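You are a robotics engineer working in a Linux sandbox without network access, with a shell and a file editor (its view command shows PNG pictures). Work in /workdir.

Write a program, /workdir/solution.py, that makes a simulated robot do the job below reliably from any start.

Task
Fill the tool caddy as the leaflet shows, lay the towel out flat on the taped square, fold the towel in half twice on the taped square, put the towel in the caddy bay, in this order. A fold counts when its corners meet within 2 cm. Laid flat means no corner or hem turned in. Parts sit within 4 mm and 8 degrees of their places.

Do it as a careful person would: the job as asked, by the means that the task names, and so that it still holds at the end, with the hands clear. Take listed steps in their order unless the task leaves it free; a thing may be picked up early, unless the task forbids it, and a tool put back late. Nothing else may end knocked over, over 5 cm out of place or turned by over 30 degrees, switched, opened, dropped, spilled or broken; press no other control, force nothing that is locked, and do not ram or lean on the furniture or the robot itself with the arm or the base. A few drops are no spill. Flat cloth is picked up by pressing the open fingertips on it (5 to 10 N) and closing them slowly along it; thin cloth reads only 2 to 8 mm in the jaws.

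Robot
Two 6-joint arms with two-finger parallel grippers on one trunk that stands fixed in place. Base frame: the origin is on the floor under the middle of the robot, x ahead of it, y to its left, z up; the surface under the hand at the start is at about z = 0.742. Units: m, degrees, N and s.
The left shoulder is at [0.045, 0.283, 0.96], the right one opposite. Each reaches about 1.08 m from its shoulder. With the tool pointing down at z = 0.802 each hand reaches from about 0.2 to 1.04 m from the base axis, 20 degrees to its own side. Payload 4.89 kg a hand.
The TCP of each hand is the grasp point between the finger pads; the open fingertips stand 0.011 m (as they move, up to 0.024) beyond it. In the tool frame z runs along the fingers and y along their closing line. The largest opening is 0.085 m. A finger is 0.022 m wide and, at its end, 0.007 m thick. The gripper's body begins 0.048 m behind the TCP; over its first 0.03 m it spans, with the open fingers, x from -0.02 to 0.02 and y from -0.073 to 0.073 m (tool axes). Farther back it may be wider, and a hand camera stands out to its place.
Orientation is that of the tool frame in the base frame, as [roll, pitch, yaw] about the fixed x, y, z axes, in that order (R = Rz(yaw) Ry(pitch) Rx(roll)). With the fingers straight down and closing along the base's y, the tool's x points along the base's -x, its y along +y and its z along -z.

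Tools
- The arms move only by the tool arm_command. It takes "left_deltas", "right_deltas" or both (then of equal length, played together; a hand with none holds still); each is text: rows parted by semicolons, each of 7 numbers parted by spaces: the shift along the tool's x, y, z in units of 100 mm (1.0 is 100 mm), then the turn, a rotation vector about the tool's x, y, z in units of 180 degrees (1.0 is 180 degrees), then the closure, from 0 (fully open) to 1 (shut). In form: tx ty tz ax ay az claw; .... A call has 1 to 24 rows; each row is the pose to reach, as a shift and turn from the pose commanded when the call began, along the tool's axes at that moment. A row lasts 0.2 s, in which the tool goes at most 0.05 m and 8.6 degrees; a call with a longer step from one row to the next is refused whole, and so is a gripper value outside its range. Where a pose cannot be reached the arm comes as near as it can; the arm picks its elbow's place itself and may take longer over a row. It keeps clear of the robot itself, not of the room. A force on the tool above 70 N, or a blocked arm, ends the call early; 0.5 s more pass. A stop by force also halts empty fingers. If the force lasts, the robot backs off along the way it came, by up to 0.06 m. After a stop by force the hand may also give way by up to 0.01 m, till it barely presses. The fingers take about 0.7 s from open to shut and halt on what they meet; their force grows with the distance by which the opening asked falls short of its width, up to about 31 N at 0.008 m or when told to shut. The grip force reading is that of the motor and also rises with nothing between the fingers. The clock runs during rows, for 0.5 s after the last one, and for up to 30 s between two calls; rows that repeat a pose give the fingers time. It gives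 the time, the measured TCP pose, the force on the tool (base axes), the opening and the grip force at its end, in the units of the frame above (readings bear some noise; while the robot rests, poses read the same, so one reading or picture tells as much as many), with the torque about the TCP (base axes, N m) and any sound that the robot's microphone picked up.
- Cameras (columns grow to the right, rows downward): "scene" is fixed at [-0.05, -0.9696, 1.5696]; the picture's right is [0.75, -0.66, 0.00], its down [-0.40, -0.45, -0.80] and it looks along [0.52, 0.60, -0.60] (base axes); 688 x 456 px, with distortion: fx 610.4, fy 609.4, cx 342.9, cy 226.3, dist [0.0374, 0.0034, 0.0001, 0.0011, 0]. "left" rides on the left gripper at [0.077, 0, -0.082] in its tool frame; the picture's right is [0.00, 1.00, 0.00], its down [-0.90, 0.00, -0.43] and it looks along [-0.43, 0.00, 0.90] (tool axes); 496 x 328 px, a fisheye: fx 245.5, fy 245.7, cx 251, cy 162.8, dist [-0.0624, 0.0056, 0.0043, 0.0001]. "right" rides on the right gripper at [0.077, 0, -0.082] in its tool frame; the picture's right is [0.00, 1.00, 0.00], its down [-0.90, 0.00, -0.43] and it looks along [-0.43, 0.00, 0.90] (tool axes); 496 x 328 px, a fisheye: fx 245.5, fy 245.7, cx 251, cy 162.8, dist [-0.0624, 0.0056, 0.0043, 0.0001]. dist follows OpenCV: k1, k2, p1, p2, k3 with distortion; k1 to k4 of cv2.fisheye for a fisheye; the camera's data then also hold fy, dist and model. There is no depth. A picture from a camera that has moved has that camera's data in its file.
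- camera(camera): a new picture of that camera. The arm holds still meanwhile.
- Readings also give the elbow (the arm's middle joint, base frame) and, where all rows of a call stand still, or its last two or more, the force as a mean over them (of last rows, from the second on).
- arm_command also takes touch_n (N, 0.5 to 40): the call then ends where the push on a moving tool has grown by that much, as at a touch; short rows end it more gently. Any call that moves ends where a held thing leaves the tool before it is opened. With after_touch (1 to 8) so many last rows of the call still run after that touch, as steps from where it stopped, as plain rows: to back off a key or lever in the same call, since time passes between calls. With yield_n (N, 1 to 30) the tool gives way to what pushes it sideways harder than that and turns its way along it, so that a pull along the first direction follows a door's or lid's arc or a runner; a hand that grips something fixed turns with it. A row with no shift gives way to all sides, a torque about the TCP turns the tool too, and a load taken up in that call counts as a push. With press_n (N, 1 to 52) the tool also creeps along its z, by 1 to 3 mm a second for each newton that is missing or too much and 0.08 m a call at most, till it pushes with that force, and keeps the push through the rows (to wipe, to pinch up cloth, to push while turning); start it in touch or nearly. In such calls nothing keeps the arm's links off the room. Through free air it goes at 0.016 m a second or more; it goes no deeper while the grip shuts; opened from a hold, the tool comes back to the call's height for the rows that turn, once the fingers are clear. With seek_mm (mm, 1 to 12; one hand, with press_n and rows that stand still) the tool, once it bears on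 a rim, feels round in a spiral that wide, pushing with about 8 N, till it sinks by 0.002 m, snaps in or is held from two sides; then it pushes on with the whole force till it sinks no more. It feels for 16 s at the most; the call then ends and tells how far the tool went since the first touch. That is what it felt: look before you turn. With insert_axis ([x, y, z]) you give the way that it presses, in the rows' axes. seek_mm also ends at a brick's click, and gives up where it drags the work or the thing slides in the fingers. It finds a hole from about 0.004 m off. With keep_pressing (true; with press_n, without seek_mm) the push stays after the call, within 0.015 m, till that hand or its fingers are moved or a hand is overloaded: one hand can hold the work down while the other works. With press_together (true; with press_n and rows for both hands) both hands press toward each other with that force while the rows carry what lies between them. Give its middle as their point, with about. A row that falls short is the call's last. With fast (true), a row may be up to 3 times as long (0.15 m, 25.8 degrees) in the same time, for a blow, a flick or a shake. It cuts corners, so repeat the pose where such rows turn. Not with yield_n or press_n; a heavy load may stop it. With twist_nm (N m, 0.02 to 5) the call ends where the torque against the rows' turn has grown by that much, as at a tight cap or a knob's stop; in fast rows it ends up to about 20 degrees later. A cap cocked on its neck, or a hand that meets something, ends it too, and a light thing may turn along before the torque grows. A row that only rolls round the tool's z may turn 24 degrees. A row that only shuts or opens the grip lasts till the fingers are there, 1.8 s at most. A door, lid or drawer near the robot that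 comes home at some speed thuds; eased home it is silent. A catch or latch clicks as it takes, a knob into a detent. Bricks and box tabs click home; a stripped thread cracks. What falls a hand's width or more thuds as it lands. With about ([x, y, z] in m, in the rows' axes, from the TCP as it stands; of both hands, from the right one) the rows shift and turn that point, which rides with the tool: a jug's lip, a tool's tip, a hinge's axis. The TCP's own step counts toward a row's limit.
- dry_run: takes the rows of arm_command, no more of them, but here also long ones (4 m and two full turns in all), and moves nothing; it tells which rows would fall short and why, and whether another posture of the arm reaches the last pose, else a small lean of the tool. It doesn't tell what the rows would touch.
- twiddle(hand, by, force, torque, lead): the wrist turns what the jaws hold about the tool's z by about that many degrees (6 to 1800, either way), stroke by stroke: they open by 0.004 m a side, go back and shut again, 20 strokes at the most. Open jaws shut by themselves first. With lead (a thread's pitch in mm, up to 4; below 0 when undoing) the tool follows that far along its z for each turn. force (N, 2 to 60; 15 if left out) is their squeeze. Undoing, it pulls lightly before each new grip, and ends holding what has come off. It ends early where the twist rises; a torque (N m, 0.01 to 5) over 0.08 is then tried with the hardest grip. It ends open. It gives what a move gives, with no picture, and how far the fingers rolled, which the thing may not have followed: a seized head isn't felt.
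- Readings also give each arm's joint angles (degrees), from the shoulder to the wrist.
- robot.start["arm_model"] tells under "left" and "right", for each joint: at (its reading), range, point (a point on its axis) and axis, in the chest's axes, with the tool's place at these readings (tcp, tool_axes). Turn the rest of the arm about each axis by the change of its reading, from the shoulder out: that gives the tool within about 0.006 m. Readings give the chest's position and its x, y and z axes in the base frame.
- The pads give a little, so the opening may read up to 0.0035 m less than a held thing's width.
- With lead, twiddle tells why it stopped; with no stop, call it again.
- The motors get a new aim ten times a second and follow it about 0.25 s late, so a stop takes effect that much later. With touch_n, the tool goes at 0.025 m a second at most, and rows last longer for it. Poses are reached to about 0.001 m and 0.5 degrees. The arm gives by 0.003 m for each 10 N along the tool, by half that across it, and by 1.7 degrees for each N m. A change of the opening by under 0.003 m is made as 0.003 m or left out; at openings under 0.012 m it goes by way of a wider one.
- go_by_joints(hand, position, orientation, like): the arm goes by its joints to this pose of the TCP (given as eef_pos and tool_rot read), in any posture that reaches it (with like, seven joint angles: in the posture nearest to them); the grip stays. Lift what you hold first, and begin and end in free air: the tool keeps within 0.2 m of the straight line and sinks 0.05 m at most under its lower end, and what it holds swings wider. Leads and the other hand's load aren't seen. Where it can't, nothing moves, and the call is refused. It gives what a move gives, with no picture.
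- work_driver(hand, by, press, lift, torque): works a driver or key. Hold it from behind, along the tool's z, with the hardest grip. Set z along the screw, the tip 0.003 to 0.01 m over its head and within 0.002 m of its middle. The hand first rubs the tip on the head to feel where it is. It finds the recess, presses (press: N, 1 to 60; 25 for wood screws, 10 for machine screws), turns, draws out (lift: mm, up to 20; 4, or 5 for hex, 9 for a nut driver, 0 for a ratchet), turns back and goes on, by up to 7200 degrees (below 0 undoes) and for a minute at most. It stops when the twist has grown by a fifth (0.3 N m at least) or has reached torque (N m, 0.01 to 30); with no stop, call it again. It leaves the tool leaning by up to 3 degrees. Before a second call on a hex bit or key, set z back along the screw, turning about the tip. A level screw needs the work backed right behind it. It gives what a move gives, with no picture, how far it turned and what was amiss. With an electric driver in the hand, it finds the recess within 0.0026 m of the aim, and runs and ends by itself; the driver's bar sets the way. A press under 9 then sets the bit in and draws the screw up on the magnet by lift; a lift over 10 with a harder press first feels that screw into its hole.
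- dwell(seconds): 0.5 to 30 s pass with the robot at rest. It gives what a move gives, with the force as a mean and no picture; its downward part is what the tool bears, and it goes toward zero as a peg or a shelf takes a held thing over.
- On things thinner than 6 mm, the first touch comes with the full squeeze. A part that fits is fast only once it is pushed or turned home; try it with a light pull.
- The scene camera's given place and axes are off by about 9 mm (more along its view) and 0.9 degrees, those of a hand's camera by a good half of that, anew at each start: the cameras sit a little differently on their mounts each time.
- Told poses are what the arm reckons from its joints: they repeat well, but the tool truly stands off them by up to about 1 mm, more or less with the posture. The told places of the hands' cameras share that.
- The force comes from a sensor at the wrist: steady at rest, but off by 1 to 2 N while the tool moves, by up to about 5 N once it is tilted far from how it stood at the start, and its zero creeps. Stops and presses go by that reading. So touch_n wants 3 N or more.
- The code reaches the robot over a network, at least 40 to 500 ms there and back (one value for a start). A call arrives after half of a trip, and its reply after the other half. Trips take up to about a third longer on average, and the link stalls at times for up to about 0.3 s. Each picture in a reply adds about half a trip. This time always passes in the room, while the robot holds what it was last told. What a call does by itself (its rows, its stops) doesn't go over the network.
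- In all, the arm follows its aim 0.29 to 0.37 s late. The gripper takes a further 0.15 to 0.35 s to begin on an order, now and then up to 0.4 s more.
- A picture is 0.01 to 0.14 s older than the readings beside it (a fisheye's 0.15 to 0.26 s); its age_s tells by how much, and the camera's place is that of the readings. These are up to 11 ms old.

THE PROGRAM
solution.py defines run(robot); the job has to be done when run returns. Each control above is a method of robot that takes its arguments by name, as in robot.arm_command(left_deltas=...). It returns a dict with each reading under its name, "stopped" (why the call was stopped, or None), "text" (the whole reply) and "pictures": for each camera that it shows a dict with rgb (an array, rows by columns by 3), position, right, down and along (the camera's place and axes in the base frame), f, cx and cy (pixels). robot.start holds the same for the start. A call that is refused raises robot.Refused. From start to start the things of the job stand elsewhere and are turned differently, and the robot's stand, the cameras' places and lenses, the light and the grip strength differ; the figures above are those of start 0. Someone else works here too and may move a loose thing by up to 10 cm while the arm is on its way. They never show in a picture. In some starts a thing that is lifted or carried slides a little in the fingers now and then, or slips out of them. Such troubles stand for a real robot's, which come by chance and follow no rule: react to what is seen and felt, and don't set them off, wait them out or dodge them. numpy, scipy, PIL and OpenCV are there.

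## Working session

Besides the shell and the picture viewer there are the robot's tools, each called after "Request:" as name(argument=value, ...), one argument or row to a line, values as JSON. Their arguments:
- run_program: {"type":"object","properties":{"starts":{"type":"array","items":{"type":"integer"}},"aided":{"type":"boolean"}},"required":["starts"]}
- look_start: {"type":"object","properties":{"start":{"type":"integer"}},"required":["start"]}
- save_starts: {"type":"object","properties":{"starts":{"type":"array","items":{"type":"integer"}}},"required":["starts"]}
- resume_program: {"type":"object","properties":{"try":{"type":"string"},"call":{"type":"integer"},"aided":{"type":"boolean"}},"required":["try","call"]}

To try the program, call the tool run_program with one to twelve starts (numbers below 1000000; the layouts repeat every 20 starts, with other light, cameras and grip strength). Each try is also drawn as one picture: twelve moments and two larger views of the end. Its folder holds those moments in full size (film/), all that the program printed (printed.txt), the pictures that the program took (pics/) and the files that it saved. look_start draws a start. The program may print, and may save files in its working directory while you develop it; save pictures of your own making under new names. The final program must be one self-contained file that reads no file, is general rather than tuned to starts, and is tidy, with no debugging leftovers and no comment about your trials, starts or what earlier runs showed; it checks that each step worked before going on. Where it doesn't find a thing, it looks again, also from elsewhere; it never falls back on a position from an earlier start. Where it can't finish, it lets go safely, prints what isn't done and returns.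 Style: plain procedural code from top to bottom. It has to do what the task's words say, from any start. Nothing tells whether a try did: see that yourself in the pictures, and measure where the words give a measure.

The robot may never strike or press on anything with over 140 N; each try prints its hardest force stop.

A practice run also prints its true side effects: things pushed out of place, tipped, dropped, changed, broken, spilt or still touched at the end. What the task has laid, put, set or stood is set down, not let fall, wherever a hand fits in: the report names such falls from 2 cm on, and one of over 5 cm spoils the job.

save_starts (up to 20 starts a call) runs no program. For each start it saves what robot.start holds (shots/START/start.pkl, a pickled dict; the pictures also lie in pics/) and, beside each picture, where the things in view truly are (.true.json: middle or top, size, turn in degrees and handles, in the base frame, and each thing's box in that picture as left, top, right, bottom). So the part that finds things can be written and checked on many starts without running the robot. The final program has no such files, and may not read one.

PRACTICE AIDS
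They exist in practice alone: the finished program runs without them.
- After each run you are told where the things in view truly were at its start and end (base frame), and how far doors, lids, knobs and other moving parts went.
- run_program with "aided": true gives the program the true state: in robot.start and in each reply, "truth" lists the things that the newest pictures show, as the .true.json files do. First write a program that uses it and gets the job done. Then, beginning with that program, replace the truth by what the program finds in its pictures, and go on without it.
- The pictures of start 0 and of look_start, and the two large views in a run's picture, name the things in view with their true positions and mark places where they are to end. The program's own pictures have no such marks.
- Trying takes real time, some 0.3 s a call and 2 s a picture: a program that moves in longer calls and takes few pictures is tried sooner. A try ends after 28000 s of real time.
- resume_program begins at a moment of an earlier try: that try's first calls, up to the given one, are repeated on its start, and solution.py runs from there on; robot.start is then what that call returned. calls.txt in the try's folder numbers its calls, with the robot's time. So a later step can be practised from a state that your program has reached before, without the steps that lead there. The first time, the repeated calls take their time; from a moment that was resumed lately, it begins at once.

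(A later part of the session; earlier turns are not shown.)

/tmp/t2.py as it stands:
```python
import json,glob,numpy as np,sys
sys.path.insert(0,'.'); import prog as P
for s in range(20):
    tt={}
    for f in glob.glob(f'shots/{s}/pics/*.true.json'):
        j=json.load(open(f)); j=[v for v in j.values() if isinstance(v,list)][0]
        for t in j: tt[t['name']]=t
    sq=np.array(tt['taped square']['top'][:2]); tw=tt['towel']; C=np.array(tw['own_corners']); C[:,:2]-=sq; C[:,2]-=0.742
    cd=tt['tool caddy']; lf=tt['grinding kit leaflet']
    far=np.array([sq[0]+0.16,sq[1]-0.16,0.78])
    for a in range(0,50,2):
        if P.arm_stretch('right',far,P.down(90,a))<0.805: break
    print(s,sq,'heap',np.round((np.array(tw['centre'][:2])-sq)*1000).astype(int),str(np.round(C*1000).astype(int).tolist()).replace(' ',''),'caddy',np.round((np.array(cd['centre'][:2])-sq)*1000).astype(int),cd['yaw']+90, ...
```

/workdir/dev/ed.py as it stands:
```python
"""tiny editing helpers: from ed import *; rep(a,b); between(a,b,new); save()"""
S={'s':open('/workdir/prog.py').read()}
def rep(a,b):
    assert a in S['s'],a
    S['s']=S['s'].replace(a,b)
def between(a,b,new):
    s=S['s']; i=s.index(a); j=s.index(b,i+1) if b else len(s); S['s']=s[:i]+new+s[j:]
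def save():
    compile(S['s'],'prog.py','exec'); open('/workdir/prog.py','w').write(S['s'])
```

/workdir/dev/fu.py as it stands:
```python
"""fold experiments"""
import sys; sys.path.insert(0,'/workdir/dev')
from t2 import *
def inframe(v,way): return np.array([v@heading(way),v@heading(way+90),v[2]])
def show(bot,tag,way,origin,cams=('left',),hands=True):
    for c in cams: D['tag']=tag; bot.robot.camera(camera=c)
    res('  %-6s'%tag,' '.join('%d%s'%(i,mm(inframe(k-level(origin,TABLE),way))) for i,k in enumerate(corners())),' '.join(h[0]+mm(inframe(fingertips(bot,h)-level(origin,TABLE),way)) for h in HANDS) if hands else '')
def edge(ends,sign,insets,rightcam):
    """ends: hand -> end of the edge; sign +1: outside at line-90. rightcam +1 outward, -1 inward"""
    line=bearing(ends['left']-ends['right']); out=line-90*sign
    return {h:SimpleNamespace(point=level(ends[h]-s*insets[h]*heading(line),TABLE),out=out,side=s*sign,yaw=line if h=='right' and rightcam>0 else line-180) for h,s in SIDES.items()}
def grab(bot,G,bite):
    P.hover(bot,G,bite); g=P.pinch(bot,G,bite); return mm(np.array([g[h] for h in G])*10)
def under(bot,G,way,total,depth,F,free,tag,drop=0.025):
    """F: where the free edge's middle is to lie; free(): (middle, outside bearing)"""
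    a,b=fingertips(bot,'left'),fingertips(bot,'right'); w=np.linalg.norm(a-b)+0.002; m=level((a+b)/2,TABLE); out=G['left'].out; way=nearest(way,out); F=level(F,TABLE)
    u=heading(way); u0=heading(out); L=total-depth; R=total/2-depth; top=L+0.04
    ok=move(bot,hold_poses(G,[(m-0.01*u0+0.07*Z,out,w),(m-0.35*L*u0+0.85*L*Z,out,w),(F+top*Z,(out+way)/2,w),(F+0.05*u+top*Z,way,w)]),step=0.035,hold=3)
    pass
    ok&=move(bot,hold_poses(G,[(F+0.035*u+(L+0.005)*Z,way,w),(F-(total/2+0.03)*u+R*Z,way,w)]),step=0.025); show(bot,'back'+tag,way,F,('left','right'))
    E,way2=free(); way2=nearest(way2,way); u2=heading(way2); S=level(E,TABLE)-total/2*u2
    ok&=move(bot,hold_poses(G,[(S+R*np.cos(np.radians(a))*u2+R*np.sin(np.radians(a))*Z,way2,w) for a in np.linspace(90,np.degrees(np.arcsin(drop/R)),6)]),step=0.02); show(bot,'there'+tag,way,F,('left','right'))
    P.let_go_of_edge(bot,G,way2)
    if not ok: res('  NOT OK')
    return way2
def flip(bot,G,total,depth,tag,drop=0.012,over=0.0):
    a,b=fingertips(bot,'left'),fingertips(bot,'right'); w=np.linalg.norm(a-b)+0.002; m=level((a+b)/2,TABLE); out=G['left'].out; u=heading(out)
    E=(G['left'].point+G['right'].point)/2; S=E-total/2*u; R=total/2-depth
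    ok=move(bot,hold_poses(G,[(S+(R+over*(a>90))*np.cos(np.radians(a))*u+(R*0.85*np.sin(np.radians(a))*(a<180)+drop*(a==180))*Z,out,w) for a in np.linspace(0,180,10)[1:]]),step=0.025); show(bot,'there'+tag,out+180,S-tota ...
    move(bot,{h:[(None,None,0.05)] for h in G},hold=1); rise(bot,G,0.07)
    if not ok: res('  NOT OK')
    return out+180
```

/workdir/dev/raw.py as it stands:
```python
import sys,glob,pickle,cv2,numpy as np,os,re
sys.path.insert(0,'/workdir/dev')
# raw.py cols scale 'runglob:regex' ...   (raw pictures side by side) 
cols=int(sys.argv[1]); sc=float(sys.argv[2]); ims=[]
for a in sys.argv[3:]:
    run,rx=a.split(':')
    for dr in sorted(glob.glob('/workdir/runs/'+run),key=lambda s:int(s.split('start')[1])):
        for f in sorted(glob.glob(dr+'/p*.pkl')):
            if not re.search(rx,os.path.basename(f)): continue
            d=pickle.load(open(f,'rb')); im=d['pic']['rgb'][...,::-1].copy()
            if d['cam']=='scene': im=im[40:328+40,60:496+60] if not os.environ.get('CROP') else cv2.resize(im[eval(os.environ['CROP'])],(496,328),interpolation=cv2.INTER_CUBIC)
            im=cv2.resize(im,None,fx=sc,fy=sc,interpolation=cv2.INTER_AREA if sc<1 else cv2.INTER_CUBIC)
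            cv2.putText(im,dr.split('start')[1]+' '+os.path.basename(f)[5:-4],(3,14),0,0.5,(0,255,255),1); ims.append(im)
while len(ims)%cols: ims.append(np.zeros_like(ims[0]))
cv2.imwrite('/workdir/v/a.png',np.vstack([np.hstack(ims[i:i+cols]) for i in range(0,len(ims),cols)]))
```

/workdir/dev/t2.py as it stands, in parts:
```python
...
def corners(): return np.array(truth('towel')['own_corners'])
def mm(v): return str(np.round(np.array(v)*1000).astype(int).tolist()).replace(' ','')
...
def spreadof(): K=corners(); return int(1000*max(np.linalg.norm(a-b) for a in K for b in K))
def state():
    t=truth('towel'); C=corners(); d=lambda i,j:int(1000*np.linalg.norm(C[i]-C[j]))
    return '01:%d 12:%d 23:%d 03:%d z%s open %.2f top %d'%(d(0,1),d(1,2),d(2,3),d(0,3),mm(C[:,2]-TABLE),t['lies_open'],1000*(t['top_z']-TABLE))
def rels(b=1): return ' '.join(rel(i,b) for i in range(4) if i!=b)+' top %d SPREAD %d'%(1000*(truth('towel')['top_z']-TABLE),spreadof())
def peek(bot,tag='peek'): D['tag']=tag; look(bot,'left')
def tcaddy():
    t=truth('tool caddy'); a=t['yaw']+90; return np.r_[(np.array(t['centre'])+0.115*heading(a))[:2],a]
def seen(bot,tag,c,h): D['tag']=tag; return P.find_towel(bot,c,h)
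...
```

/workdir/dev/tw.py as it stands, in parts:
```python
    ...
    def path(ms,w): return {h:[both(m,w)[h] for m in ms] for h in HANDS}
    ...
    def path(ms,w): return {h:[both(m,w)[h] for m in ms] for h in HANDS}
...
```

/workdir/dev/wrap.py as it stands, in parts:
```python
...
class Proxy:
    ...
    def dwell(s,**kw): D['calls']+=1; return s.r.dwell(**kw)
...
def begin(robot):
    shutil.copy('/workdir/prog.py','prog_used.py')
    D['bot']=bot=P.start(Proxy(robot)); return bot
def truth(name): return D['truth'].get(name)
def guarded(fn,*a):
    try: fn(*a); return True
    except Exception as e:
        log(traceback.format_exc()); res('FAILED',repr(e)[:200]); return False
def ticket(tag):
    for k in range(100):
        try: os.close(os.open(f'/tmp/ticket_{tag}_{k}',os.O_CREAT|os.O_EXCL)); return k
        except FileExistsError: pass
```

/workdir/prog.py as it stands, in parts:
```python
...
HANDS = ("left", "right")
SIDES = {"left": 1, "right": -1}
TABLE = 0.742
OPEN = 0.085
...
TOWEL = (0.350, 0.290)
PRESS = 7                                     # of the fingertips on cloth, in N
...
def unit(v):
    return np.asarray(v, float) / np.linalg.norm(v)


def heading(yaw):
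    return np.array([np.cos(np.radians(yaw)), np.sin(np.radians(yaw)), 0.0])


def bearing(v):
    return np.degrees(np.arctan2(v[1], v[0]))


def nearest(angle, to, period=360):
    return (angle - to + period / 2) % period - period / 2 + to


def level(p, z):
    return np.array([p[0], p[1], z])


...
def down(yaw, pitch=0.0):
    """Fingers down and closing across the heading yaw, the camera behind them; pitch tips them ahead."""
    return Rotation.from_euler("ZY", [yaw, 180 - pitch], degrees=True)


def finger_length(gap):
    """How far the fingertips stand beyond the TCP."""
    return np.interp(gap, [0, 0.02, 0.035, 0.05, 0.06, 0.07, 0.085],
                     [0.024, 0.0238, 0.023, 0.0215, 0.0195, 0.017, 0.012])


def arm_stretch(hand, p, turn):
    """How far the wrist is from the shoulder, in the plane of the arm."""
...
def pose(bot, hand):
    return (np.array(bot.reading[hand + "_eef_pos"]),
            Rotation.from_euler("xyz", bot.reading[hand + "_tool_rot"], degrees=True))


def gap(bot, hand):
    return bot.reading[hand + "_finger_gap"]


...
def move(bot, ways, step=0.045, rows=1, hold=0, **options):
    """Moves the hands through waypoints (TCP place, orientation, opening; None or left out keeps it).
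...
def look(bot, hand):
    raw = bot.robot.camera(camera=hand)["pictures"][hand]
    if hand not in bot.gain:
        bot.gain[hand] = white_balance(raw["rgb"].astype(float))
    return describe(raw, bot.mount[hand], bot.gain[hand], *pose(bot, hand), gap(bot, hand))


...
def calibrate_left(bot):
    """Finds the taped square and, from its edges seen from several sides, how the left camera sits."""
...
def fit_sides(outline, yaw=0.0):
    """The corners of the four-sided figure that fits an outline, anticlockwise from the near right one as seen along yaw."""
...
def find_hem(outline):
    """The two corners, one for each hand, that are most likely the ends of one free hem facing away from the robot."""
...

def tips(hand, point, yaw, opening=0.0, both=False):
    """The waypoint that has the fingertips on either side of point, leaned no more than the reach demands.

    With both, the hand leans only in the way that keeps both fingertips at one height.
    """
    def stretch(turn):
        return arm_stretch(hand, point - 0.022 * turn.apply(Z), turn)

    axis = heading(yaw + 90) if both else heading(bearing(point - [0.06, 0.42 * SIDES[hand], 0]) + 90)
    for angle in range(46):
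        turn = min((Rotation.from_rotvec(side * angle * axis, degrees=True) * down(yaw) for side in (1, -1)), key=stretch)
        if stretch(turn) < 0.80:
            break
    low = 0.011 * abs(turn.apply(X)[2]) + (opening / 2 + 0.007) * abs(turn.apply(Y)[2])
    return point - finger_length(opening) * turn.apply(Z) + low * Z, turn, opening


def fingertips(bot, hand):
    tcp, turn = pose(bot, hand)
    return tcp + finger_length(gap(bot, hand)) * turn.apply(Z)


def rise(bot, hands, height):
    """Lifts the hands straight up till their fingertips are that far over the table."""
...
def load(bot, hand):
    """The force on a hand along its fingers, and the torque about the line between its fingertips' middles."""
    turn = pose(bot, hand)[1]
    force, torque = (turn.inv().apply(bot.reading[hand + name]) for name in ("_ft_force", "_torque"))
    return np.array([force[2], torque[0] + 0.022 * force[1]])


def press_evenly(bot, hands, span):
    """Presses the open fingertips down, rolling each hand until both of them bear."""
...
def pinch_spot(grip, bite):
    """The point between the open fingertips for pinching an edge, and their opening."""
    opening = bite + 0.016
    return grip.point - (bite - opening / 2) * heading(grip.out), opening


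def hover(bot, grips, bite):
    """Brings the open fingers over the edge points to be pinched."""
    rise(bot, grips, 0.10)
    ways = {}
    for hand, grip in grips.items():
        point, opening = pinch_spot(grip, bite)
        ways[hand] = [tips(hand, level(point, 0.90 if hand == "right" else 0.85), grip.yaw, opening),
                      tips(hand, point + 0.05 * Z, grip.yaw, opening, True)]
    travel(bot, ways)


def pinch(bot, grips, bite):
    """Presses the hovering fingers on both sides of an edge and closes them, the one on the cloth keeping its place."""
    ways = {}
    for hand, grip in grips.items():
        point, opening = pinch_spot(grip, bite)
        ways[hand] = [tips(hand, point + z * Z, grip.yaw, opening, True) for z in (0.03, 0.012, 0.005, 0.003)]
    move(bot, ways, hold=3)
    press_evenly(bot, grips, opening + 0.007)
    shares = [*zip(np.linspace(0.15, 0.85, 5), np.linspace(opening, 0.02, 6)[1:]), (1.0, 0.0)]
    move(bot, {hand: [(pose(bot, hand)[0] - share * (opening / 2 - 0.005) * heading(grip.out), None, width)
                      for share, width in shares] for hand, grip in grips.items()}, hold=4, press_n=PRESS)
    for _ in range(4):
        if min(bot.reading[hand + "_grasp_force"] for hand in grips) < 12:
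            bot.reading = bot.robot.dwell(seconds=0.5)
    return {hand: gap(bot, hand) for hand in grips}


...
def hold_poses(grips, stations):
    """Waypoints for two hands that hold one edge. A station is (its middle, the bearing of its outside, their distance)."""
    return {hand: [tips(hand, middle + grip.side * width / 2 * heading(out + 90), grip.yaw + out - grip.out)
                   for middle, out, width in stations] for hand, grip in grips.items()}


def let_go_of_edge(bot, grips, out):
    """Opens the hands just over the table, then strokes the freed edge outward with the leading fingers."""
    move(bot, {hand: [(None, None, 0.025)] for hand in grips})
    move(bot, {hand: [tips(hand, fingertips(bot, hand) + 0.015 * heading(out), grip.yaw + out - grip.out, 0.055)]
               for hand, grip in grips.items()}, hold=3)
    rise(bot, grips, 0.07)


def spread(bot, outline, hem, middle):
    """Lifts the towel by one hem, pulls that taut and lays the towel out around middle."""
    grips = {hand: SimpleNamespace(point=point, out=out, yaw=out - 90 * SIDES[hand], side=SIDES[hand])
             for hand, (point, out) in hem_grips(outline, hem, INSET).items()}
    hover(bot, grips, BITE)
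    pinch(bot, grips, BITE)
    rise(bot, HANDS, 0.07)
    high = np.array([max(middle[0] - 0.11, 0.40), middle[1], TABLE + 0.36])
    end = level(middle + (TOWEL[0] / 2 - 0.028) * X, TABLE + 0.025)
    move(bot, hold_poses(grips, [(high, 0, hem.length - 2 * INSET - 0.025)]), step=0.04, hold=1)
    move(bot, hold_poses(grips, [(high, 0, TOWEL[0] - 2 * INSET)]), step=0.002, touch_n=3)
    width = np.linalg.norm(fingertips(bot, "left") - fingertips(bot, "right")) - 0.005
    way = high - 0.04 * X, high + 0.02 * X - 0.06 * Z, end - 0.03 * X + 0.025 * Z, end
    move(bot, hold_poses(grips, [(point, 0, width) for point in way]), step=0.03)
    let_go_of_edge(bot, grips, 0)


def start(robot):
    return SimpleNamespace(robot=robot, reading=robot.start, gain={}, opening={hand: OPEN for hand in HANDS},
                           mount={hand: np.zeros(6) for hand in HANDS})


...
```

View /workdir/v/a.png

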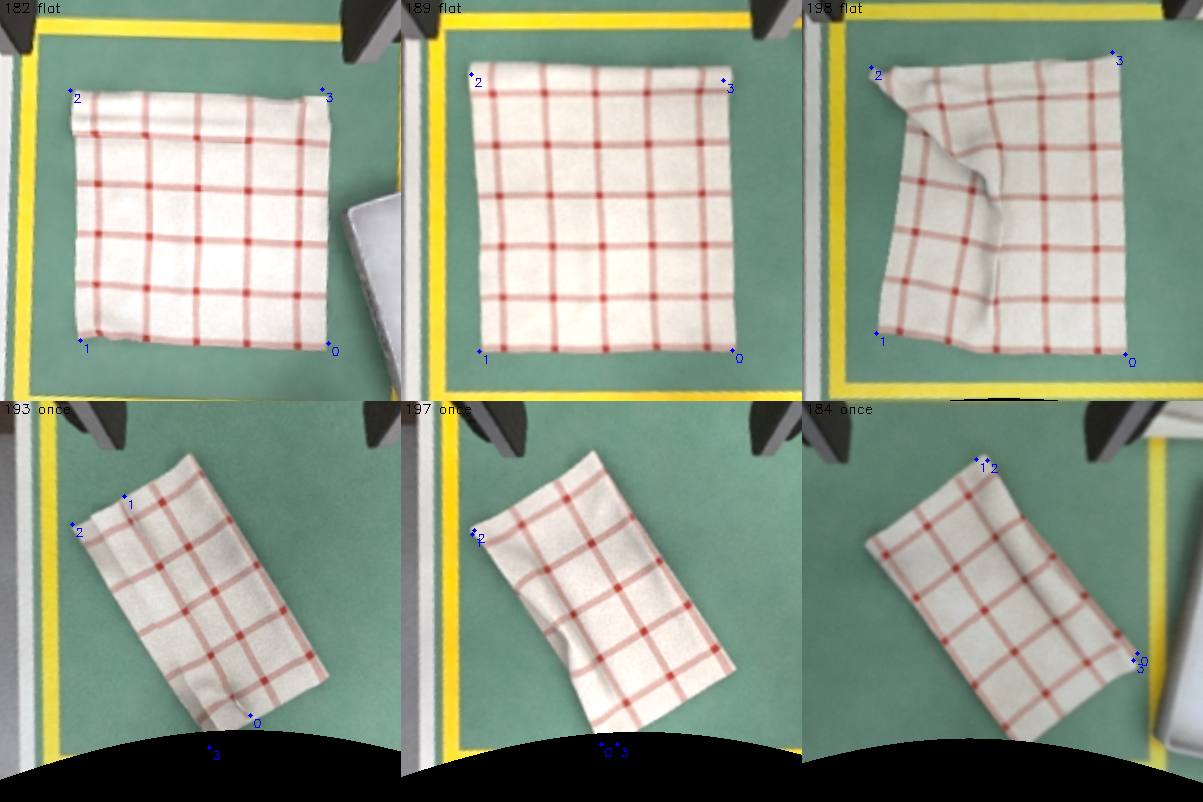

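```bash
cd /workdir; grep -H "left once" runs/033_start1{84,95,86,91,97,80,94}/log.txt | cut -c1-80
cat > /tmp/e.py <<'EOF'
import sys; sys.path.insert(0,'/workdir/dev')
from ed import *
between('def tips(','def fingertips','''def tips(hand, point, yaw, opening=0.0, both=False, splay=0.0):
    """The waypoint that has the fingertips on either side of point, leaned no more than the reach demands.

    With both, the hand leans only in the way that keeps both fingertips at one height.
    With splay, it leans that much toward its camera's side to begin with.
    """
    def stretch(turn):
        return arm_stretch(hand, point - 0.022 * turn.apply(Z), turn)

    axis = heading(yaw + 90) if both else heading(bearing(point - [0.06, 0.42 * SIDES[hand], 0]) + 90)
    for angle in range(46):
        turn = min((Rotation.from_rotvec(side * angle * axis, degrees=True) * down(yaw, splay) for side in (1, -1)), key=stretch)
        if stretch(turn) < 0.80:
            break
    low = 0.011 * abs(turn.apply(X)[2]) + (opening / 2 + 0.007) * abs(turn.apply(Y)[2])
    return point - finger_length(opening) * turn.apply(Z) + low * Z, turn, opening


''')
rep('''tips(hand, level(point, 0.90 if hand == "right" else 0.85), grip.yaw, opening),
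                      tips(hand, point + 0.05 * Z, grip.yaw, opening, True)]''','''tips(hand, level(point, 0.90 if hand == "right" else 0.85), grip.yaw, opening, False, grip.splay),
                      tips(hand, point + 0.05 * Z, grip.yaw, opening, True, grip.splay)]''')
rep("tips(hand, point + z * Z, grip.yaw, opening, True) for z","tips(hand, point + z * Z, grip.yaw, opening, True, grip.splay) for z")
rep("grip.yaw + out - grip.out)\n                   for","grip.yaw + out - grip.out, splay=grip.splay)\n                   for")
rep("side=SIDES[hand])\n","side=SIDES[hand], splay=0)\n")
between('def let_go_of_edge','def spread','''def let_go_of_edge(bot, grips):
    """Opens the hands at once, so that the pinched edge springs open as it sinks onto the table."""
    move(bot, {hand: [(None, None, 0.06)] for hand in grips}, hold=2)
    rise(bot, grips, 0.07)


''')
rep("let_go_of_edge(bot, grips, 0)","let_go_of_edge(bot, grips)")
rep("(TOWEL[0] / 2 - 0.028) * X, TABLE + 0.025)","(TOWEL[0] / 2 - 0.045) * X, TABLE + 0.030)")
save()
EOF
python3 /tmp/e.py
python3 - <<'EOF'
s=open('/workdir/dev/fu.py').read()
s=s.replace("def edge(ends,sign,insets,rightcam):","def edge(ends,sign,insets,rightcam=1,splay=0):").replace("side=s*sign,yaw","side=s*sign,splay=splay,yaw").replace("P.let_go_of_edge(bot,G,way2)","P.let_go_of_edge(bot,G)")
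s+='''
import glob,pickle
def restore(robot,tag,runs):
    """find the try this was resumed from by the clock"""
    for f in sorted(glob.glob('/workdir/runs/%s/p*_left_%s.pkl'%(runs,tag))):
        d=pickle.load(open(f,'rb'))
        if np.allclose(d['r']['left_eef_pos'],robot.start.get('left_eef_pos',[9,9,9]),atol=3e-4) or ('left' in robot.start.get('pictures',{}) and np.allclose(d['pic']['position'],robot.start['pictures']['left']['position'],atol=3e-4)): break
    else: raise Exception('no source')
    bot=begin(robot); bot.reading={**d['r'],**{k:v for k,v in robot.start.items() if k.startswith(('left_','right_'))}}
    bot.mount['left']=d['mount']; bot.gain['left']=d['gain']
    for t in d['truth']: D['truth'].setdefault(t['name'],t)
    for g in sorted(glob.glob(os.path.dirname(f)+'/p*.pkl'))[:4]:
        for t in pickle.load(open(g,'rb'))['truth']: D['truth'].setdefault(t['name'],t)
    t=truth('taped square'); bot.square=np.r_[(t.get('top') or t['centre'])[:2],0.0]; bot.caddy=tcaddy()
    for h in HANDS: bot.opening[h]=0.0 if gap(bot,h)<0.009 else min(OPEN,gap(bot,h))
    bot.source=f.split('/')[-2]; return bot
def scoop(bot,G,bite,roll=3):
    """edge pinch with the outer finger lower"""
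    P.hover(bot,G,bite); ways={}
    for h,g in G.items():
        point,op=pinch_spot(g,bite); R=Rotation.from_rotvec(roll*heading(g.out+90),degrees=True)
        ways[h]=[]
        for z in (0.03,0.012,0.006,0.004):
            p,t,o=tips(h,point+z*Z,g.yaw,op,True,g.splay); ways[h].append((p,R*t,o))
    move(bot,ways,hold=3); move(bot,{h:[()] for h in G},rows=4,press_n=PRESS)
    shares=[*zip(np.linspace(0.15,0.85,4),np.linspace(op,0.02,5)[1:]),(1.0,0.0)]
    move(bot,{h:[(pose(bot,h)[0]-s*(op/2-0.005)*heading(g.out),None,w) for s,w in shares] for h,g in G.items()},hold=6,press_n=PRESS)
    return mm(np.array([gap(bot,h) for h in G])*10)
'''
open('/workdir/dev/fu.py','w').write(s)
EOF
cat > solution.py <<'EOF'
import sys; sys.path.insert(0,'/workdir/dev')
from fu import *
def job(bot):
    k=ticket('n'); mode=('under','flip','scoop')[k%3]; res(k,bot.source,mode)
    sq=level(bot.square,TABLE); c=sq+[-0.02,0,0]
    o=seen(bot,'once',c,0.35); K=corners(); line=bearing(K[0]+K[3]-K[1]-K[2]); line=nearest(line,30,180)+90; Q=fit_sides(o,line-90)
    # Q: near right, far right, far left, near left as seen along the spine (about 30 deg)
    s2=1 if sq[0]<0.58 else -1; ends={'left':Q[2],'right':Q[1]} if s2>0 else {'left':Q[3],'right':Q[0]}
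    near=min((0,1),key=lambda i:K[i]@heading(30)); A=((0,3),(1,2))[near]; B=((1,2),(0,3))[near]; held,fr=(B,A) if s2>0 else (A,B)
    op=min(HANDS,key=lambda h:np.linalg.norm(ends[h]-K[held[0]]))
    G=edge(ends,s2,{h:0.036 if h==op else 0.025 for h in HANDS},1,8); wd=np.linalg.norm(ends['left']-ends['right'])
    res('  before',mm(inframe(K[held[0]]-K[held[1]],G['left'].out)),mm(inframe(K[fr[0]]-K[fr[1]],G['left'].out)),'open side',op,held)
    res('  grab',s2,scoop(bot,G,0.020) if mode=='scoop' else grab(bot,G,0.036),mm(wd))
    way=115-90*s2
    def free():
        K=corners(); return (K[fr[0]]+K[fr[1]])/2-SIDES[op]*(wd/2+0.005)*heading(115),way
    if mode=='under': under(bot,G,way,0.29,0.041,c+0.05*heading(way),free,'2',0.03)
    else: way=flip(bot,G,0.29,0.033 if mode=='flip' else 0.02,'2',0.02)
    seen(bot,'twice',c,0.3); show(bot,'twice',way,corners()[fr[0]],(),False); res('  SPREAD',spreadof(),'top',truth('towel')['top_z'])
    bot.robot.dwell(seconds=20); peek(bot); show(bot,'later',way,corners()[fr[0]],(),False)
def run(robot):
    guarded(job,restore(robot,'once','033_*'))
EOF
```

```text
runs/033_start184/log.txt: 66   pic 14 left once
runs/033_start195/log.txt: 67   pic 14 left once
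runs/033_start186/log.txt: 70   pic 14 left once
runs/033_start191/log.txt: 70   pic 14 left once
runs/033_start197/log.txt: 65   pic 14 left once
runs/033_start180/log.txt: 69   pic 14 left once
runs/033_start194/log.txt: 70   pic 14 left once
```

Request:
resume_program(
  try="033_start195",
  call=67,
  aided=true,
)

```text
start 195: the program ran to its end; ended at 183 s after 29 calls; force stops 0; side effects: none; picture: runs/034_start195/film.png
truly, at the start (base frame, m): tool caddy middle [0.485, -0.073, 0.756], turned -90.0 degrees; agate mortar middle [0.38, -0.28, 0.761], turned -85.0 degrees; brass sieve middle [0.452, -0.273, 0.76], turned -85.0 degrees; agate pestle middle [0.51, -0.268, 0.783], turned -85.0 degrees; powder brush middle [0.561, -0.263, 0.797], turned -85.0 degrees; micro spatula middle [0.612, -0.259, 0.802], turned -85.0 degrees; towel middle [0.524, 0.289, 0.759], its own corners [[0.472, 0.219, 0.743], [0.515, 0.357, 0.744], [0.541, 0.442, 0.743], [0.606, 0.214, 0.743]], 30% lying open; taped square top [0.55, 0.31, 0.742], turned -90.0 degrees; caddy bay top [0.448, -0.073, 0.746], turned -90.0 degrees; white drying tray middle [0.492, -0.269, 0.754], turned -85.0 degrees; grinding kit leaflet middle [0.797, -0.072, 0.875], turned -83.0 degrees
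truly, at the end (base frame, m): tool caddy middle [0.485, -0.073, 0.756], turned -90.0 degrees; agate mortar middle [0.38, -0.28, 0.761], turned -85.0 degrees; brass sieve middle [0.452, -0.273, 0.76], turned -85.0 degrees; agate pestle middle [0.51, -0.268, 0.783], turned -85.0 degrees; powder brush middle [0.561, -0.263, 0.797], turned -85.0 degrees; micro spatula middle [0.612, -0.259, 0.802], turned -85.0 degrees; towel middle [0.543, 0.275, 0.749], its own corners [[0.655, 0.262, 0.743], [0.635, 0.245, 0.746], [0.629, 0.24, 0.759], [0.642, 0.227, 0.75]], 28% lying open; taped square top [0.55, 0.31, 0.742], turned -90.0 degrees; caddy bay top [0.448, -0.073, 0.746], turned -90.0 degrees; white drying tray middle [0.492, -0.269, 0.754], turned -85.0 degrees; grinding kit leaflet middle [0.834, -0.071, 0.875], turned -91.0 degrees
```

```bash
cd /workdir; cat runs/034_start195/res.txt; python3 dev/raw.py 3 0.8 '034_*:back|there|twice'
```

```text
0 033_start195 under
  before [6,-8,-2] [0,-7,-2] open side right (1, 2)
  grab 1 [40,48] 162
  back2  0[32,-102,1] 1[-167,-77,117] 2[-172,-74,127] 3[2,-123,8] l[-175,47,105] r[-175,-47,105]
  there2 0[43,-95,1] 1[-21,-103,44] 2[-24,-101,53] 3[18,-122,8] l[-30,20,32] r[-28,-73,31]
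  twice  0[0,0,1] 1[-25,-7,4] 2[-33,-9,17] 3[-27,-26,8] 
  SPREAD 37 top 0.78
  later  0[0,0,1] 1[-25,-7,4] 2[-33,-9,17] 3[-27,-26,8] 
```

View /workdir/v/a.png

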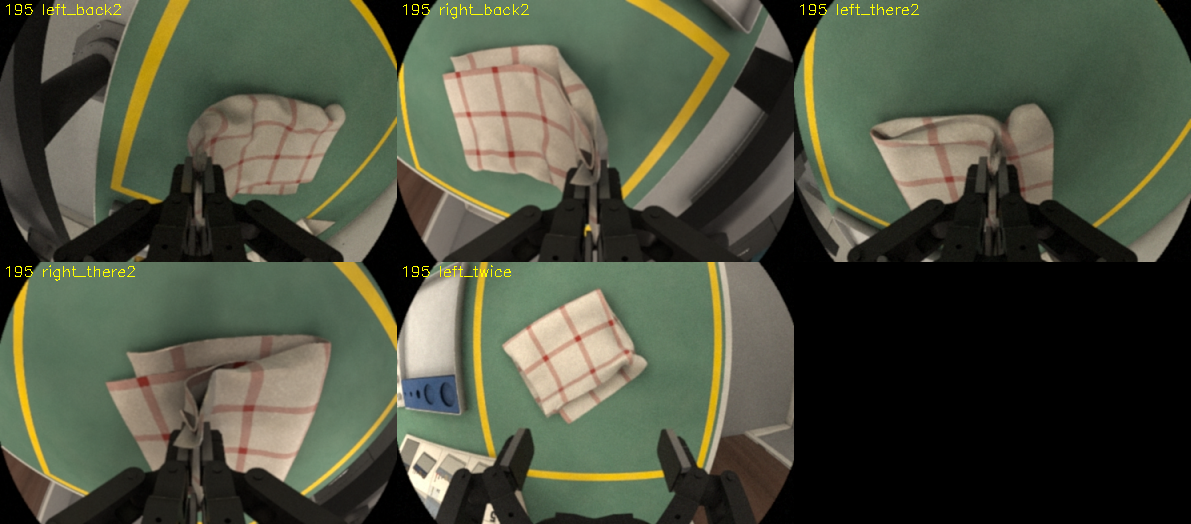

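Request:
resume_program(
  try="033_start195",
  call=67,
  aided=true,
)

```text
start 195: the program ran to its end; ended at 183 s after 31 calls; force stops 0; side effects: none; picture: runs/035_start195/film.png
truly, at the start (base frame, m): tool caddy middle [0.485, -0.073, 0.756], turned -90.0 degrees; agate mortar middle [0.38, -0.28, 0.761], turned -85.0 degrees; brass sieve middle [0.452, -0.273, 0.76], turned -85.0 degrees; agate pestle middle [0.51, -0.268, 0.783], turned -85.0 degrees; powder brush middle [0.561, -0.263, 0.797], turned -85.0 degrees; micro spatula middle [0.612, -0.259, 0.802], turned -85.0 degrees; towel middle [0.524, 0.289, 0.759], its own corners [[0.472, 0.219, 0.743], [0.515, 0.357, 0.744], [0.541, 0.442, 0.743], [0.606, 0.214, 0.743]], 30% lying open; taped square top [0.55, 0.31, 0.742], turned -90.0 degrees; caddy bay top [0.448, -0.073, 0.746], turned -90.0 degrees; white drying tray middle [0.492, -0.269, 0.754], turned -85.0 degrees; grinding kit leaflet middle [0.797, -0.072, 0.875], turned -83.0 degrees
truly, at the end (base frame, m): tool caddy middle [0.485, -0.073, 0.756], turned -90.0 degrees; agate mortar middle [0.38, -0.28, 0.761], turned -85.0 degrees; brass sieve middle [0.452, -0.273, 0.76], turned -85.0 degrees; agate pestle middle [0.51, -0.268, 0.783], turned -85.0 degrees; powder brush middle [0.561, -0.263, 0.797], turned -85.0 degrees; micro spatula middle [0.612, -0.259, 0.802], turned -85.0 degrees; towel middle [0.466, 0.228, 0.75], its own corners [[0.462, 0.12, 0.743], [0.495, 0.278, 0.77], [0.44, 0.127, 0.774], [0.458, 0.126, 0.745]], 25% lying open; taped square top [0.55, 0.31, 0.742], turned -90.0 degrees; caddy bay top [0.448, -0.073, 0.746], turned -90.0 degrees; white drying tray middle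 [0.492, -0.269, 0.754], turned -85.0 degrees; grinding kit leaflet middle [0.835, -0.069, 0.875], turned -92.0 degrees
```

Request:
resume_program(
  try="033_start195",
  call=67,
  aided=true,
)

```text
start 195: the program ran to its end; ended at 170 s after 21 calls; force stops 0; side effects: none; picture: runs/036_start195/film.png
truly, at the start (base frame, m): tool caddy middle [0.485, -0.073, 0.756], turned -90.0 degrees; agate mortar middle [0.38, -0.28, 0.761], turned -85.0 degrees; brass sieve middle [0.452, -0.273, 0.76], turned -85.0 degrees; agate pestle middle [0.51, -0.268, 0.783], turned -85.0 degrees; powder brush middle [0.561, -0.263, 0.797], turned -85.0 degrees; micro spatula middle [0.612, -0.259, 0.802], turned -85.0 degrees; towel middle [0.524, 0.289, 0.759], its own corners [[0.472, 0.219, 0.743], [0.515, 0.357, 0.744], [0.541, 0.442, 0.743], [0.606, 0.214, 0.743]], 30% lying open; taped square top [0.55, 0.31, 0.742], turned -90.0 degrees; caddy bay top [0.448, -0.073, 0.746], turned -90.0 degrees; white drying tray middle [0.492, -0.269, 0.754], turned -85.0 degrees; grinding kit leaflet middle [0.797, -0.072, 0.875], turned -83.0 degrees
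truly, at the end (base frame, m): tool caddy middle [0.485, -0.073, 0.756], turned -90.0 degrees; agate mortar middle [0.38, -0.28, 0.761], turned -85.0 degrees; brass sieve middle [0.452, -0.273, 0.76], turned -85.0 degrees; agate pestle middle [0.51, -0.268, 0.783], turned -85.0 degrees; powder brush middle [0.561, -0.263, 0.797], turned -85.0 degrees; micro spatula middle [0.612, -0.259, 0.802], turned -85.0 degrees; towel middle [0.531, 0.269, 0.745], its own corners [[0.465, 0.115, 0.743], [0.695, 0.295, 0.743], [0.686, 0.298, 0.745], [0.461, 0.121, 0.745]], 48% lying open; taped square top [0.55, 0.31, 0.742], turned -90.0 degrees; caddy bay top [0.448, -0.073, 0.746], turned -90.0 degrees; white drying tray middle [0.492, -0.269, 0.754], turned -85.0 degrees; grinding kit leaflet middle [0.816, -0.072, 0.875], turned -88.0 degrees
```

```bash
cd /workdir; cat runs/03[56]_start195/res.txt; grep -h "scoop\|pinch\|flip\|rise" runs/03[56]_start195/log.txt | cut -c1-260 | head -12; python3 dev/raw.py 3 0.8 '035_*:there|twice' '036_*:there2'
```

```text
1 033_start195 flip
  before [6,-8,-2] [0,-7,-2] open side right (1, 2)
  grab 1 [44,40] 162
  there2 0[1,92,1] 1[-114,-14,35] 2[-32,71,33] 3[1,85,3] l[-32,-48,19] r[-31,47,17]
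  twice  0[0,0,1] 1[-119,-109,28] 2[14,-19,32] 3[0,-7,3] 
  SPREAD 163 top 0.776
  later  0[0,0,1] 1[-119,-109,28] 2[14,-19,32] 3[0,-7,3] 
2 033_start195 scoop
  before [6,-8,-2] [0,-7,-2] open side right (1, 2)
  grab 1 [0,0] 162
  there2 0[1,98,1] 1[-291,86,1] 2[-285,78,3] 3[1,91,3] l[-20,-40,22] r[-20,39,22]
  twice  0[0,0,1] 1[-292,-12,1] 2[-286,-20,3] 3[0,-7,3] 
  SPREAD 292 top 0.759
  later  0[0,0,1] 1[-292,-12,1] 2[-286,-20,3] 3[0,-7,3] 
## 1 033_start195 flip
  7  127.5   17 pinch              l [0.606,0.4013,0.7672] F[0.0,0.1,0.8] gap 0.0528 g0 | r [0.6757,0.3036,0.7667] F[4.3,0.4,-2.1] gap 0.0516 g0  ['the right wrist leant on something, up to 6 N']
 15  138.5   57 pinch              l [0.5898,0.3894,0.769] F[0.8,1.2,7.0] T[-0.08,0.19,-0.01] R[-177.9,8.0,125.9] gap 0.0044 g41 | r [0.6497,0.2928,0.7666] F[6.6,1.1,8.0] T[0.35,0.75,0.41] R[178.1,53.5,-54.3] gap 0.0040 g10 {'press_n': 7} 
 20  148.0   98 flip               l [0.4053,0.255,0.7852] F[1.1,-0.4,0.4] gap 0.0040 g41 | r [0.4638,0.1727,0.7827] F[0.9,0.8,0.1] gap 0.0032 g8  
 23  150.4  110 flip               l [0.4054,0.2549,0.785] F[0.5,0.2,0.6] gap 0.0504 g0 | r [0.4638,0.1727,0.7828] F[1.5,-0.1,0.0] gap 0.0496 g0  
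 24  151.6  114 flip               l [0.4056,0.2552,0.8361] F[-0.2,0.4,0.1] gap 0.0504 g0 | r [0.4638,0.1728,0.8362] F[0.9,-0.2,-0.4] gap 0.0496 g0  
## 2 033_start195 scoop
  7  126.4   11 scoop              l [0.6113,0.407,0.7957] F[-0.1,-0.1,0.3] gap 0.0364 g0 | r [0.6806,0.3054,0.8135] F[4.2,0.0,-2.8] gap 0.0360 g0  ['right hand out of reach, approached as far as the arm can: row 1 (row 1: joint 3 at its end (1 is at the shoul
  8  128.0   12 scoop              l [0.6115,0.4055,0.7871] F[0.7,-0.1,0.1] T[0.01,0.1,-0.02] R[-177.1,8.1,126.1] gap 0.0364 g0 | r [0.675,0.3126,0.8068] F[4.5,0.7,-2.3] T[0.14,0.58,0.45] R[-179.7,51.4,-54.6] gap 0.0360 g0 {'press_n': 7} 
  9  131.0   18 scoop              l [0.6017,0.3955,0.7716] F[-0.2,0.0,0.7] T[0.0,-0.02,-0.03] R[-177.1,8.1,126.0] gap 0.0000 g29 | r [0.6546,0.3194,0.7936] F[4.1,0.3,-2.2] T[0.17,0.55,0.43] R[-179.7,51.6,-54.5] gap 0.0000 g30 {'press_n': 7} 
 10  136.0   25 flip               l [0.4,0.2416,0.7881] F[0.8,0.1,1.4] gap 0.0000 g29 | r [0.4494,0.1723,0.7879] F[1.6,-0.1,0.3] gap 0.0000 g30  
 13  138.4   30 flip               l [0.4001,0.2416,0.7881] F[0.8,-0.1,1.3] gap 0.0496 g0 | r [0.4495,0.1721,0.7874] F[1.7,0.0,0.1] gap 0.0500 g0  
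```

View /workdir/v/a.png

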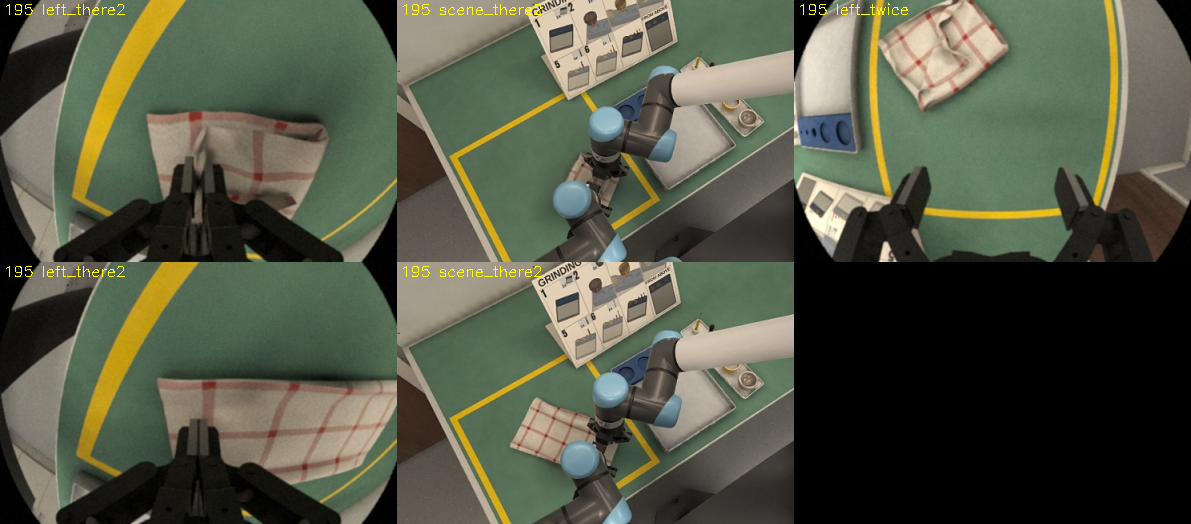

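```bash
cd /workdir; grep -H "left flat" runs/033_start184/log.txt | cut -c1-80
cat > solution.py <<'EOF'
import sys; sys.path.insert(0,'/workdir/dev')
from fu import *
def job(bot):
    sq=level(bot.square,TABLE); c=sq+[-0.02,0,0]
    for i,wait in ((1,0),(0,25)):
        seen(bot,'flat',c,0.45); K=corners(); v=unit(K[1-i]-K[i]); out=bearing(K[1]-K[0])+90
        g=SimpleNamespace(point=level(K[i]+0.025*v,TABLE),out=out,yaw=out+90,splay=0,side=1); G={'left':g}; u=heading(out)
        P.hover(bot,G,0.033); point,op=pinch_spot(g,0.033)
        move(bot,{'left':[tips('left',point+z*Z,g.yaw,op,True) for z in (0.03,0.012,0.005,0.003)]},hold=3); press_evenly(bot,G,op+0.007)
        shares=[*zip(np.linspace(0.15,0.85,5),np.linspace(op,0.02,6)[1:]),(1.0,0.0)]
        move(bot,{'left':[(pose(bot,'left')[0]-s*(op/2-0.005)*u,None,w) for s,w in shares]},hold=2,press_n=PRESS); t0=bot.reading['clock']; g0=gap(bot,'left')
        if wait: bot.robot.dwell(seconds=wait)
        p=fingertips(bot,'left'); d=unit(-u+0.7*v); S=level(p,TABLE)+0.075*d
        way=[tips('left',S-0.075*np.cos(np.radians(a))*d+(0.06*np.sin(np.radians(a))+0.015*(a==180))*Z,g.yaw) for a in (45,90,135,180)]
        move(bot,{'left':way+[(None,None,0.06)]},step=0.049,hold=2); t1=bot.reading['clock']; rise(bot,G,0.07)
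        seen(bot,'after',c,0.45); res(i,'held %.1f s gap %.4f'%(t1-t0,g0),mm(corners()[i]-level(S+0.075*d,TABLE)),state())
    bot.robot.dwell(seconds=30); peek(bot); res(state())
def run(robot):
    guarded(job,restore(robot,'flat','033_*'))
EOF
```

```text
runs/033_start184/log.txt: 38   pic 9 left flat
```

Request:
resume_program(
  try="033_start184",
  call=38,
  aided=true,
)

```text
start 184: the program ran to its end; ended at 185 s after 39 calls; force stops 0; side effects: none; picture: runs/037_start184/film.png
truly, at the start (base frame, m): tool caddy middle [0.491, -0.206, 0.756], turned -103.0 degrees; agate mortar middle [0.377, -0.425, 0.761], turned -90.0 degrees; brass sieve middle [0.45, -0.425, 0.76], turned -90.0 degrees; agate pestle middle [0.508, -0.425, 0.783], turned -90.0 degrees; powder brush middle [0.559, -0.425, 0.797], turned -90.0 degrees; micro spatula middle [0.61, -0.425, 0.802], turned -90.0 degrees; towel middle [0.442, 0.036, 0.759], its own corners [[0.397, -0.03, 0.743], [0.421, 0.098, 0.753], [0.436, 0.19, 0.743], [0.553, -0.023, 0.743]], 32% lying open; taped square top [0.55, 0.16, 0.742], turned -90.0 degrees; caddy bay top [0.455, -0.198, 0.746], turned -103.0 degrees; grinding kit leaflet middle [0.807, -0.232, 0.875], turned -91.0 degrees; white drying tray middle [0.49, -0.425, 0.754], turned -90.0 degrees
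truly, at the end (base frame, m): tool caddy middle [0.491, -0.206, 0.756], turned -103.0 degrees; agate mortar middle [0.377, -0.425, 0.761], turned -90.0 degrees; brass sieve middle [0.45, -0.425, 0.76], turned -90.0 degrees; agate pestle middle [0.508, -0.425, 0.783], turned -90.0 degrees; powder brush middle [0.559, -0.425, 0.797], turned -90.0 degrees; micro spatula middle [0.61, -0.425, 0.802], turned -90.0 degrees; towel middle [0.597, 0.141, 0.747], its own corners [[0.568, -0.05, 0.76], [0.596, 0.165, 0.758], [0.685, 0.346, 0.743], [0.775, 0.068, 0.744]], 70% lying open; taped square top [0.55, 0.16, 0.742], turned -90.0 degrees; caddy bay top [0.455, -0.198, 0.746], turned -103.0 degrees; white drying tray middle [0.49, -0.425, 0.754], turned -90.0 degrees
```

```bash
cd /workdir; cat runs/037_start184/res.txt; python3 dev/raw.py 2 1 '037_*:after'
```

```text
1 held 3.5 s gap 0.0028 [55,-21,14] 01:258 12:201 23:287 03:349 z[1,14,1,2] open 0.81 top 15
0 held 29.3 s gap 0.0025 [6,-32,18] 01:216 12:202 23:292 03:238 z[18,16,1,2] open 0.70 top 30
01:216 12:202 23:292 03:238 z[18,16,1,2] open 0.70 top 30
```

```bash
cd /workdir; python3 - <<'EOF'
import glob,pickle
for f in sorted(glob.glob('runs/033_start195/p*.pkl')):
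    d=pickle.load(open(f,'rb'))
    for t in d['truth']:
        if 'leaflet' in t['name']: print(f[-25:],t['centre'],t['yaw'],t.get('size'))
EOF
grep -h -o "\['[^]]*leant[^]]*\]" runs/033_start*/log.txt | cut -c1-100 | sort | uniq -c; grep -n "leant" runs/033_start195/log.txt | cut -c1-150
```

```text
art195/p007_left_heap.pkl [0.797, -0.072, 0.875] -83.0 [0.42, 0.193, 0.265]
t195/p012_left_there1.pkl [0.797, -0.072, 0.875] -83.0 [0.42, 0.193, 0.265]
195/p013_right_there1.pkl [0.797, -0.072, 0.875] -83.0 [0.42, 0.193, 0.265]
/p015_left_find_towel.pkl [0.797, -0.072, 0.875] -83.0 [0.42, 0.193, 0.265]
t195/p018_left_there2.pkl [0.818, -0.073, 0.875] -88.0 [0.42, 0.193, 0.265]
195/p019_right_there2.pkl [0.818, -0.073, 0.875] -88.0 [0.42, 0.193, 0.265]
/p021_left_find_towel.pkl [0.818, -0.073, 0.875] -88.0 [0.42, 0.193, 0.265]
      1 ['the left wrist leant on something, up to 35 N', 'hardest press of base, trunk or arm so far: 33 N'
      1 ['the right wrist leant on something, up to 5 N']
70: 72  126.4  332 pinch              l [0.6117,0.3932,0.7663] F[0.4,-0.2,0.5] gap 0.0528 g0 | r [0.6765,0.3032,0.7669] F[4.2,0.2,-1.8] gap 0.0512 g0 
```

```bash
cd /workdir; python3 - <<'EOF'
s=open('/workdir/dev/fu.py').read()
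s+='''
def under2(bot,G,way,F,free,drop=0.03,land=0.041,total=0.35):
    """free(): {hand: its free corner}"""
    a,b=fingertips(bot,'left'),fingertips(bot,'right'); w=np.linalg.norm(a-b)+0.002; m=level((a+b)/2,TABLE); out=G['left'].out; way=nearest(way,out); F=level(F,TABLE)
    u=heading(way); u0=heading(out); L=0.325; top=L+0.04; sg=G['left'].side
    ok=move(bot,hold_poses(G,[(m-0.01*u0+0.07*Z,out,w),(m-0.35*L*u0+0.85*L*Z,out,w),(F-0.03*u+top*Z,(out+way)/2,w),(F+0.02*u+top*Z,way,w)]),step=0.035,hold=3)
    ok&=move(bot,hold_poses(G,[(F+0.005*u+(L+0.005)*Z,way,w),(F-0.225*u+0.14*Z,way,w)]),step=0.025); show(bot,'back1',way,F,('left','right'))
    def edge_():
        C=free(); return level((C['left']+C['right'])/2,TABLE),nearest(bearing(C['left']-C['right'])-90*sg,way)
    E,way2=edge_(); u2=heading(way2)
    ok&=move(bot,hold_poses(G,[(E-x*u2+z*Z,way2,w) for x,z in ((0.15,0.125),(0.10,0.09),(0.065,0.05))]),step=0.02); show(bot,'near1',way,F,('left','right'))
    E,way2=edge_(); u2=heading(way2)
    ok&=move(bot,hold_poses(G,[(E-land*u2+drop*Z,way2,w)]),step=0.015)
    P.let_go_of_edge(bot,G)
    if not ok: res('  NOT OK')
    return way2,E
def flip2(bot,G,E,A,drop=0.02,land=0.036):
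    """E: middle of the held edge, A: middle of the edge it is to meet"""
    out=G['left'].out; S=level((E+A)/2,TABLE); u=unit(level(E-A,0)); R=np.linalg.norm((E-A)[:2])/2-land; v=np.cross(Z,u)
    off={h:(fingertips(bot,h)-S)@v for h in G}
    ok=move(bot,{h:[tips(h,S+off[h]*v+R*np.cos(np.radians(a))*u+(R*0.9*np.sin(np.radians(a))*(a<180)+drop*(a==180))*Z,g.yaw,splay=g.splay) for a in np.linspace(0,180,10)[1:]] for h,g in G.items()},step=0.025)
    show(bot,'there2',bearing(-u),A,('left','scene'),False)
    P.let_go_of_edge(bot,G)
    if not ok: res('  NOT OK')
    return bearing(-u)
'''
open('/workdir/dev/fu.py','w').write(s)
EOF
cat > solution.py <<'EOF'
import sys; sys.path.insert(0,'/workdir/dev')
from fu import *
def job(bot):
    k=ticket('o'); sign=(1,-1,1)[k%3]; inset=(0.05,0.065,0.08,None)[k%4]
    res(k,'far' if sign>0 else 'near',inset)
    hop(bot,'right',np.array([0.40,-0.40,1.05]),down(45)); look(bot,'right')
    calibrate_left(bot); sq=level(bot.square,TABLE); bot.caddy=tcaddy(); mid=sq+[-0.01,0.03,0]
    o=seen(bot,'heap',sq-[0.07,0.06,0],0.35); hem=find_hem(o)
    P.spread(bot,o,hem,mid)
    seen(bot,'flat',mid,0.45); res('lay',state(),mm(corners().mean(axis=0)-mid))
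    if truth('towel')['lies_open']<0.93: return
    K=corners(); held,fr=((2,3),(1,0)) if sign>0 else ((1,0),(2,3))
    G=edge({'left':K[held[0]],'right':K[held[1]]},sign,dict(left=P.INSET,right=P.INSET),1); res('  grab',grab(bot,G,0.033))
    c=np.array([np.clip(0.58,sq[0]-0.03,sq[0]+0.03),sq[1],TABLE]); way=30-90*sign
    way,E=under2(bot,G,way,c+0.0875*heading(way),lambda:dict(zip(HANDS,corners()[list(fr)])))
    o=seen(bot,'once',c,0.35); K=corners(); res('  ONCE',mm(inframe(K[held[0]]-K[fr[0]],way)),mm(inframe(K[held[1]]-K[fr[1]],way)),state(),'free moved',mm(inframe((K[fr[0]]+K[fr[1]])/2-E,way)))
    if max(np.linalg.norm(K[1]-K[2]),np.linalg.norm(K[0]-K[3]))>0.03: return
    Q=fit_sides(o,30)   # near right, far right, far left, near left as seen along the spine
    s2=1 if sq[0]<0.53 or inset else -1; ends,other=({'left':Q[2],'right':Q[1]},{'left':Q[3],'right':Q[0]})[::s2]
    op='right' if sign>0 else 'left'; sp=[h for h in HANDS if h!=op][0]
    if inset:
        G=edge(ends,s2,{h:inset for h in HANDS}); G={'left':G[op]}; G['left'].yaw=nearest(G['left'].yaw,-45)
    else: G=edge(ends,s2,{op:0.055,sp:0.025},1,14)
    res('  grab',s2,grab(bot,G,0.036))
    way=flip2(bot,G,(ends['left']+ends['right'])/2,(other['left']+other['right'])/2)
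    seen(bot,'twice',c,0.3); show(bot,'twice',way,other[op],(),False); res('  SPREAD',spreadof(),'top',truth('towel')['top_z'])
def run(robot):
    guarded(job,begin(robot))
EOF
```

```text
(no output)
```

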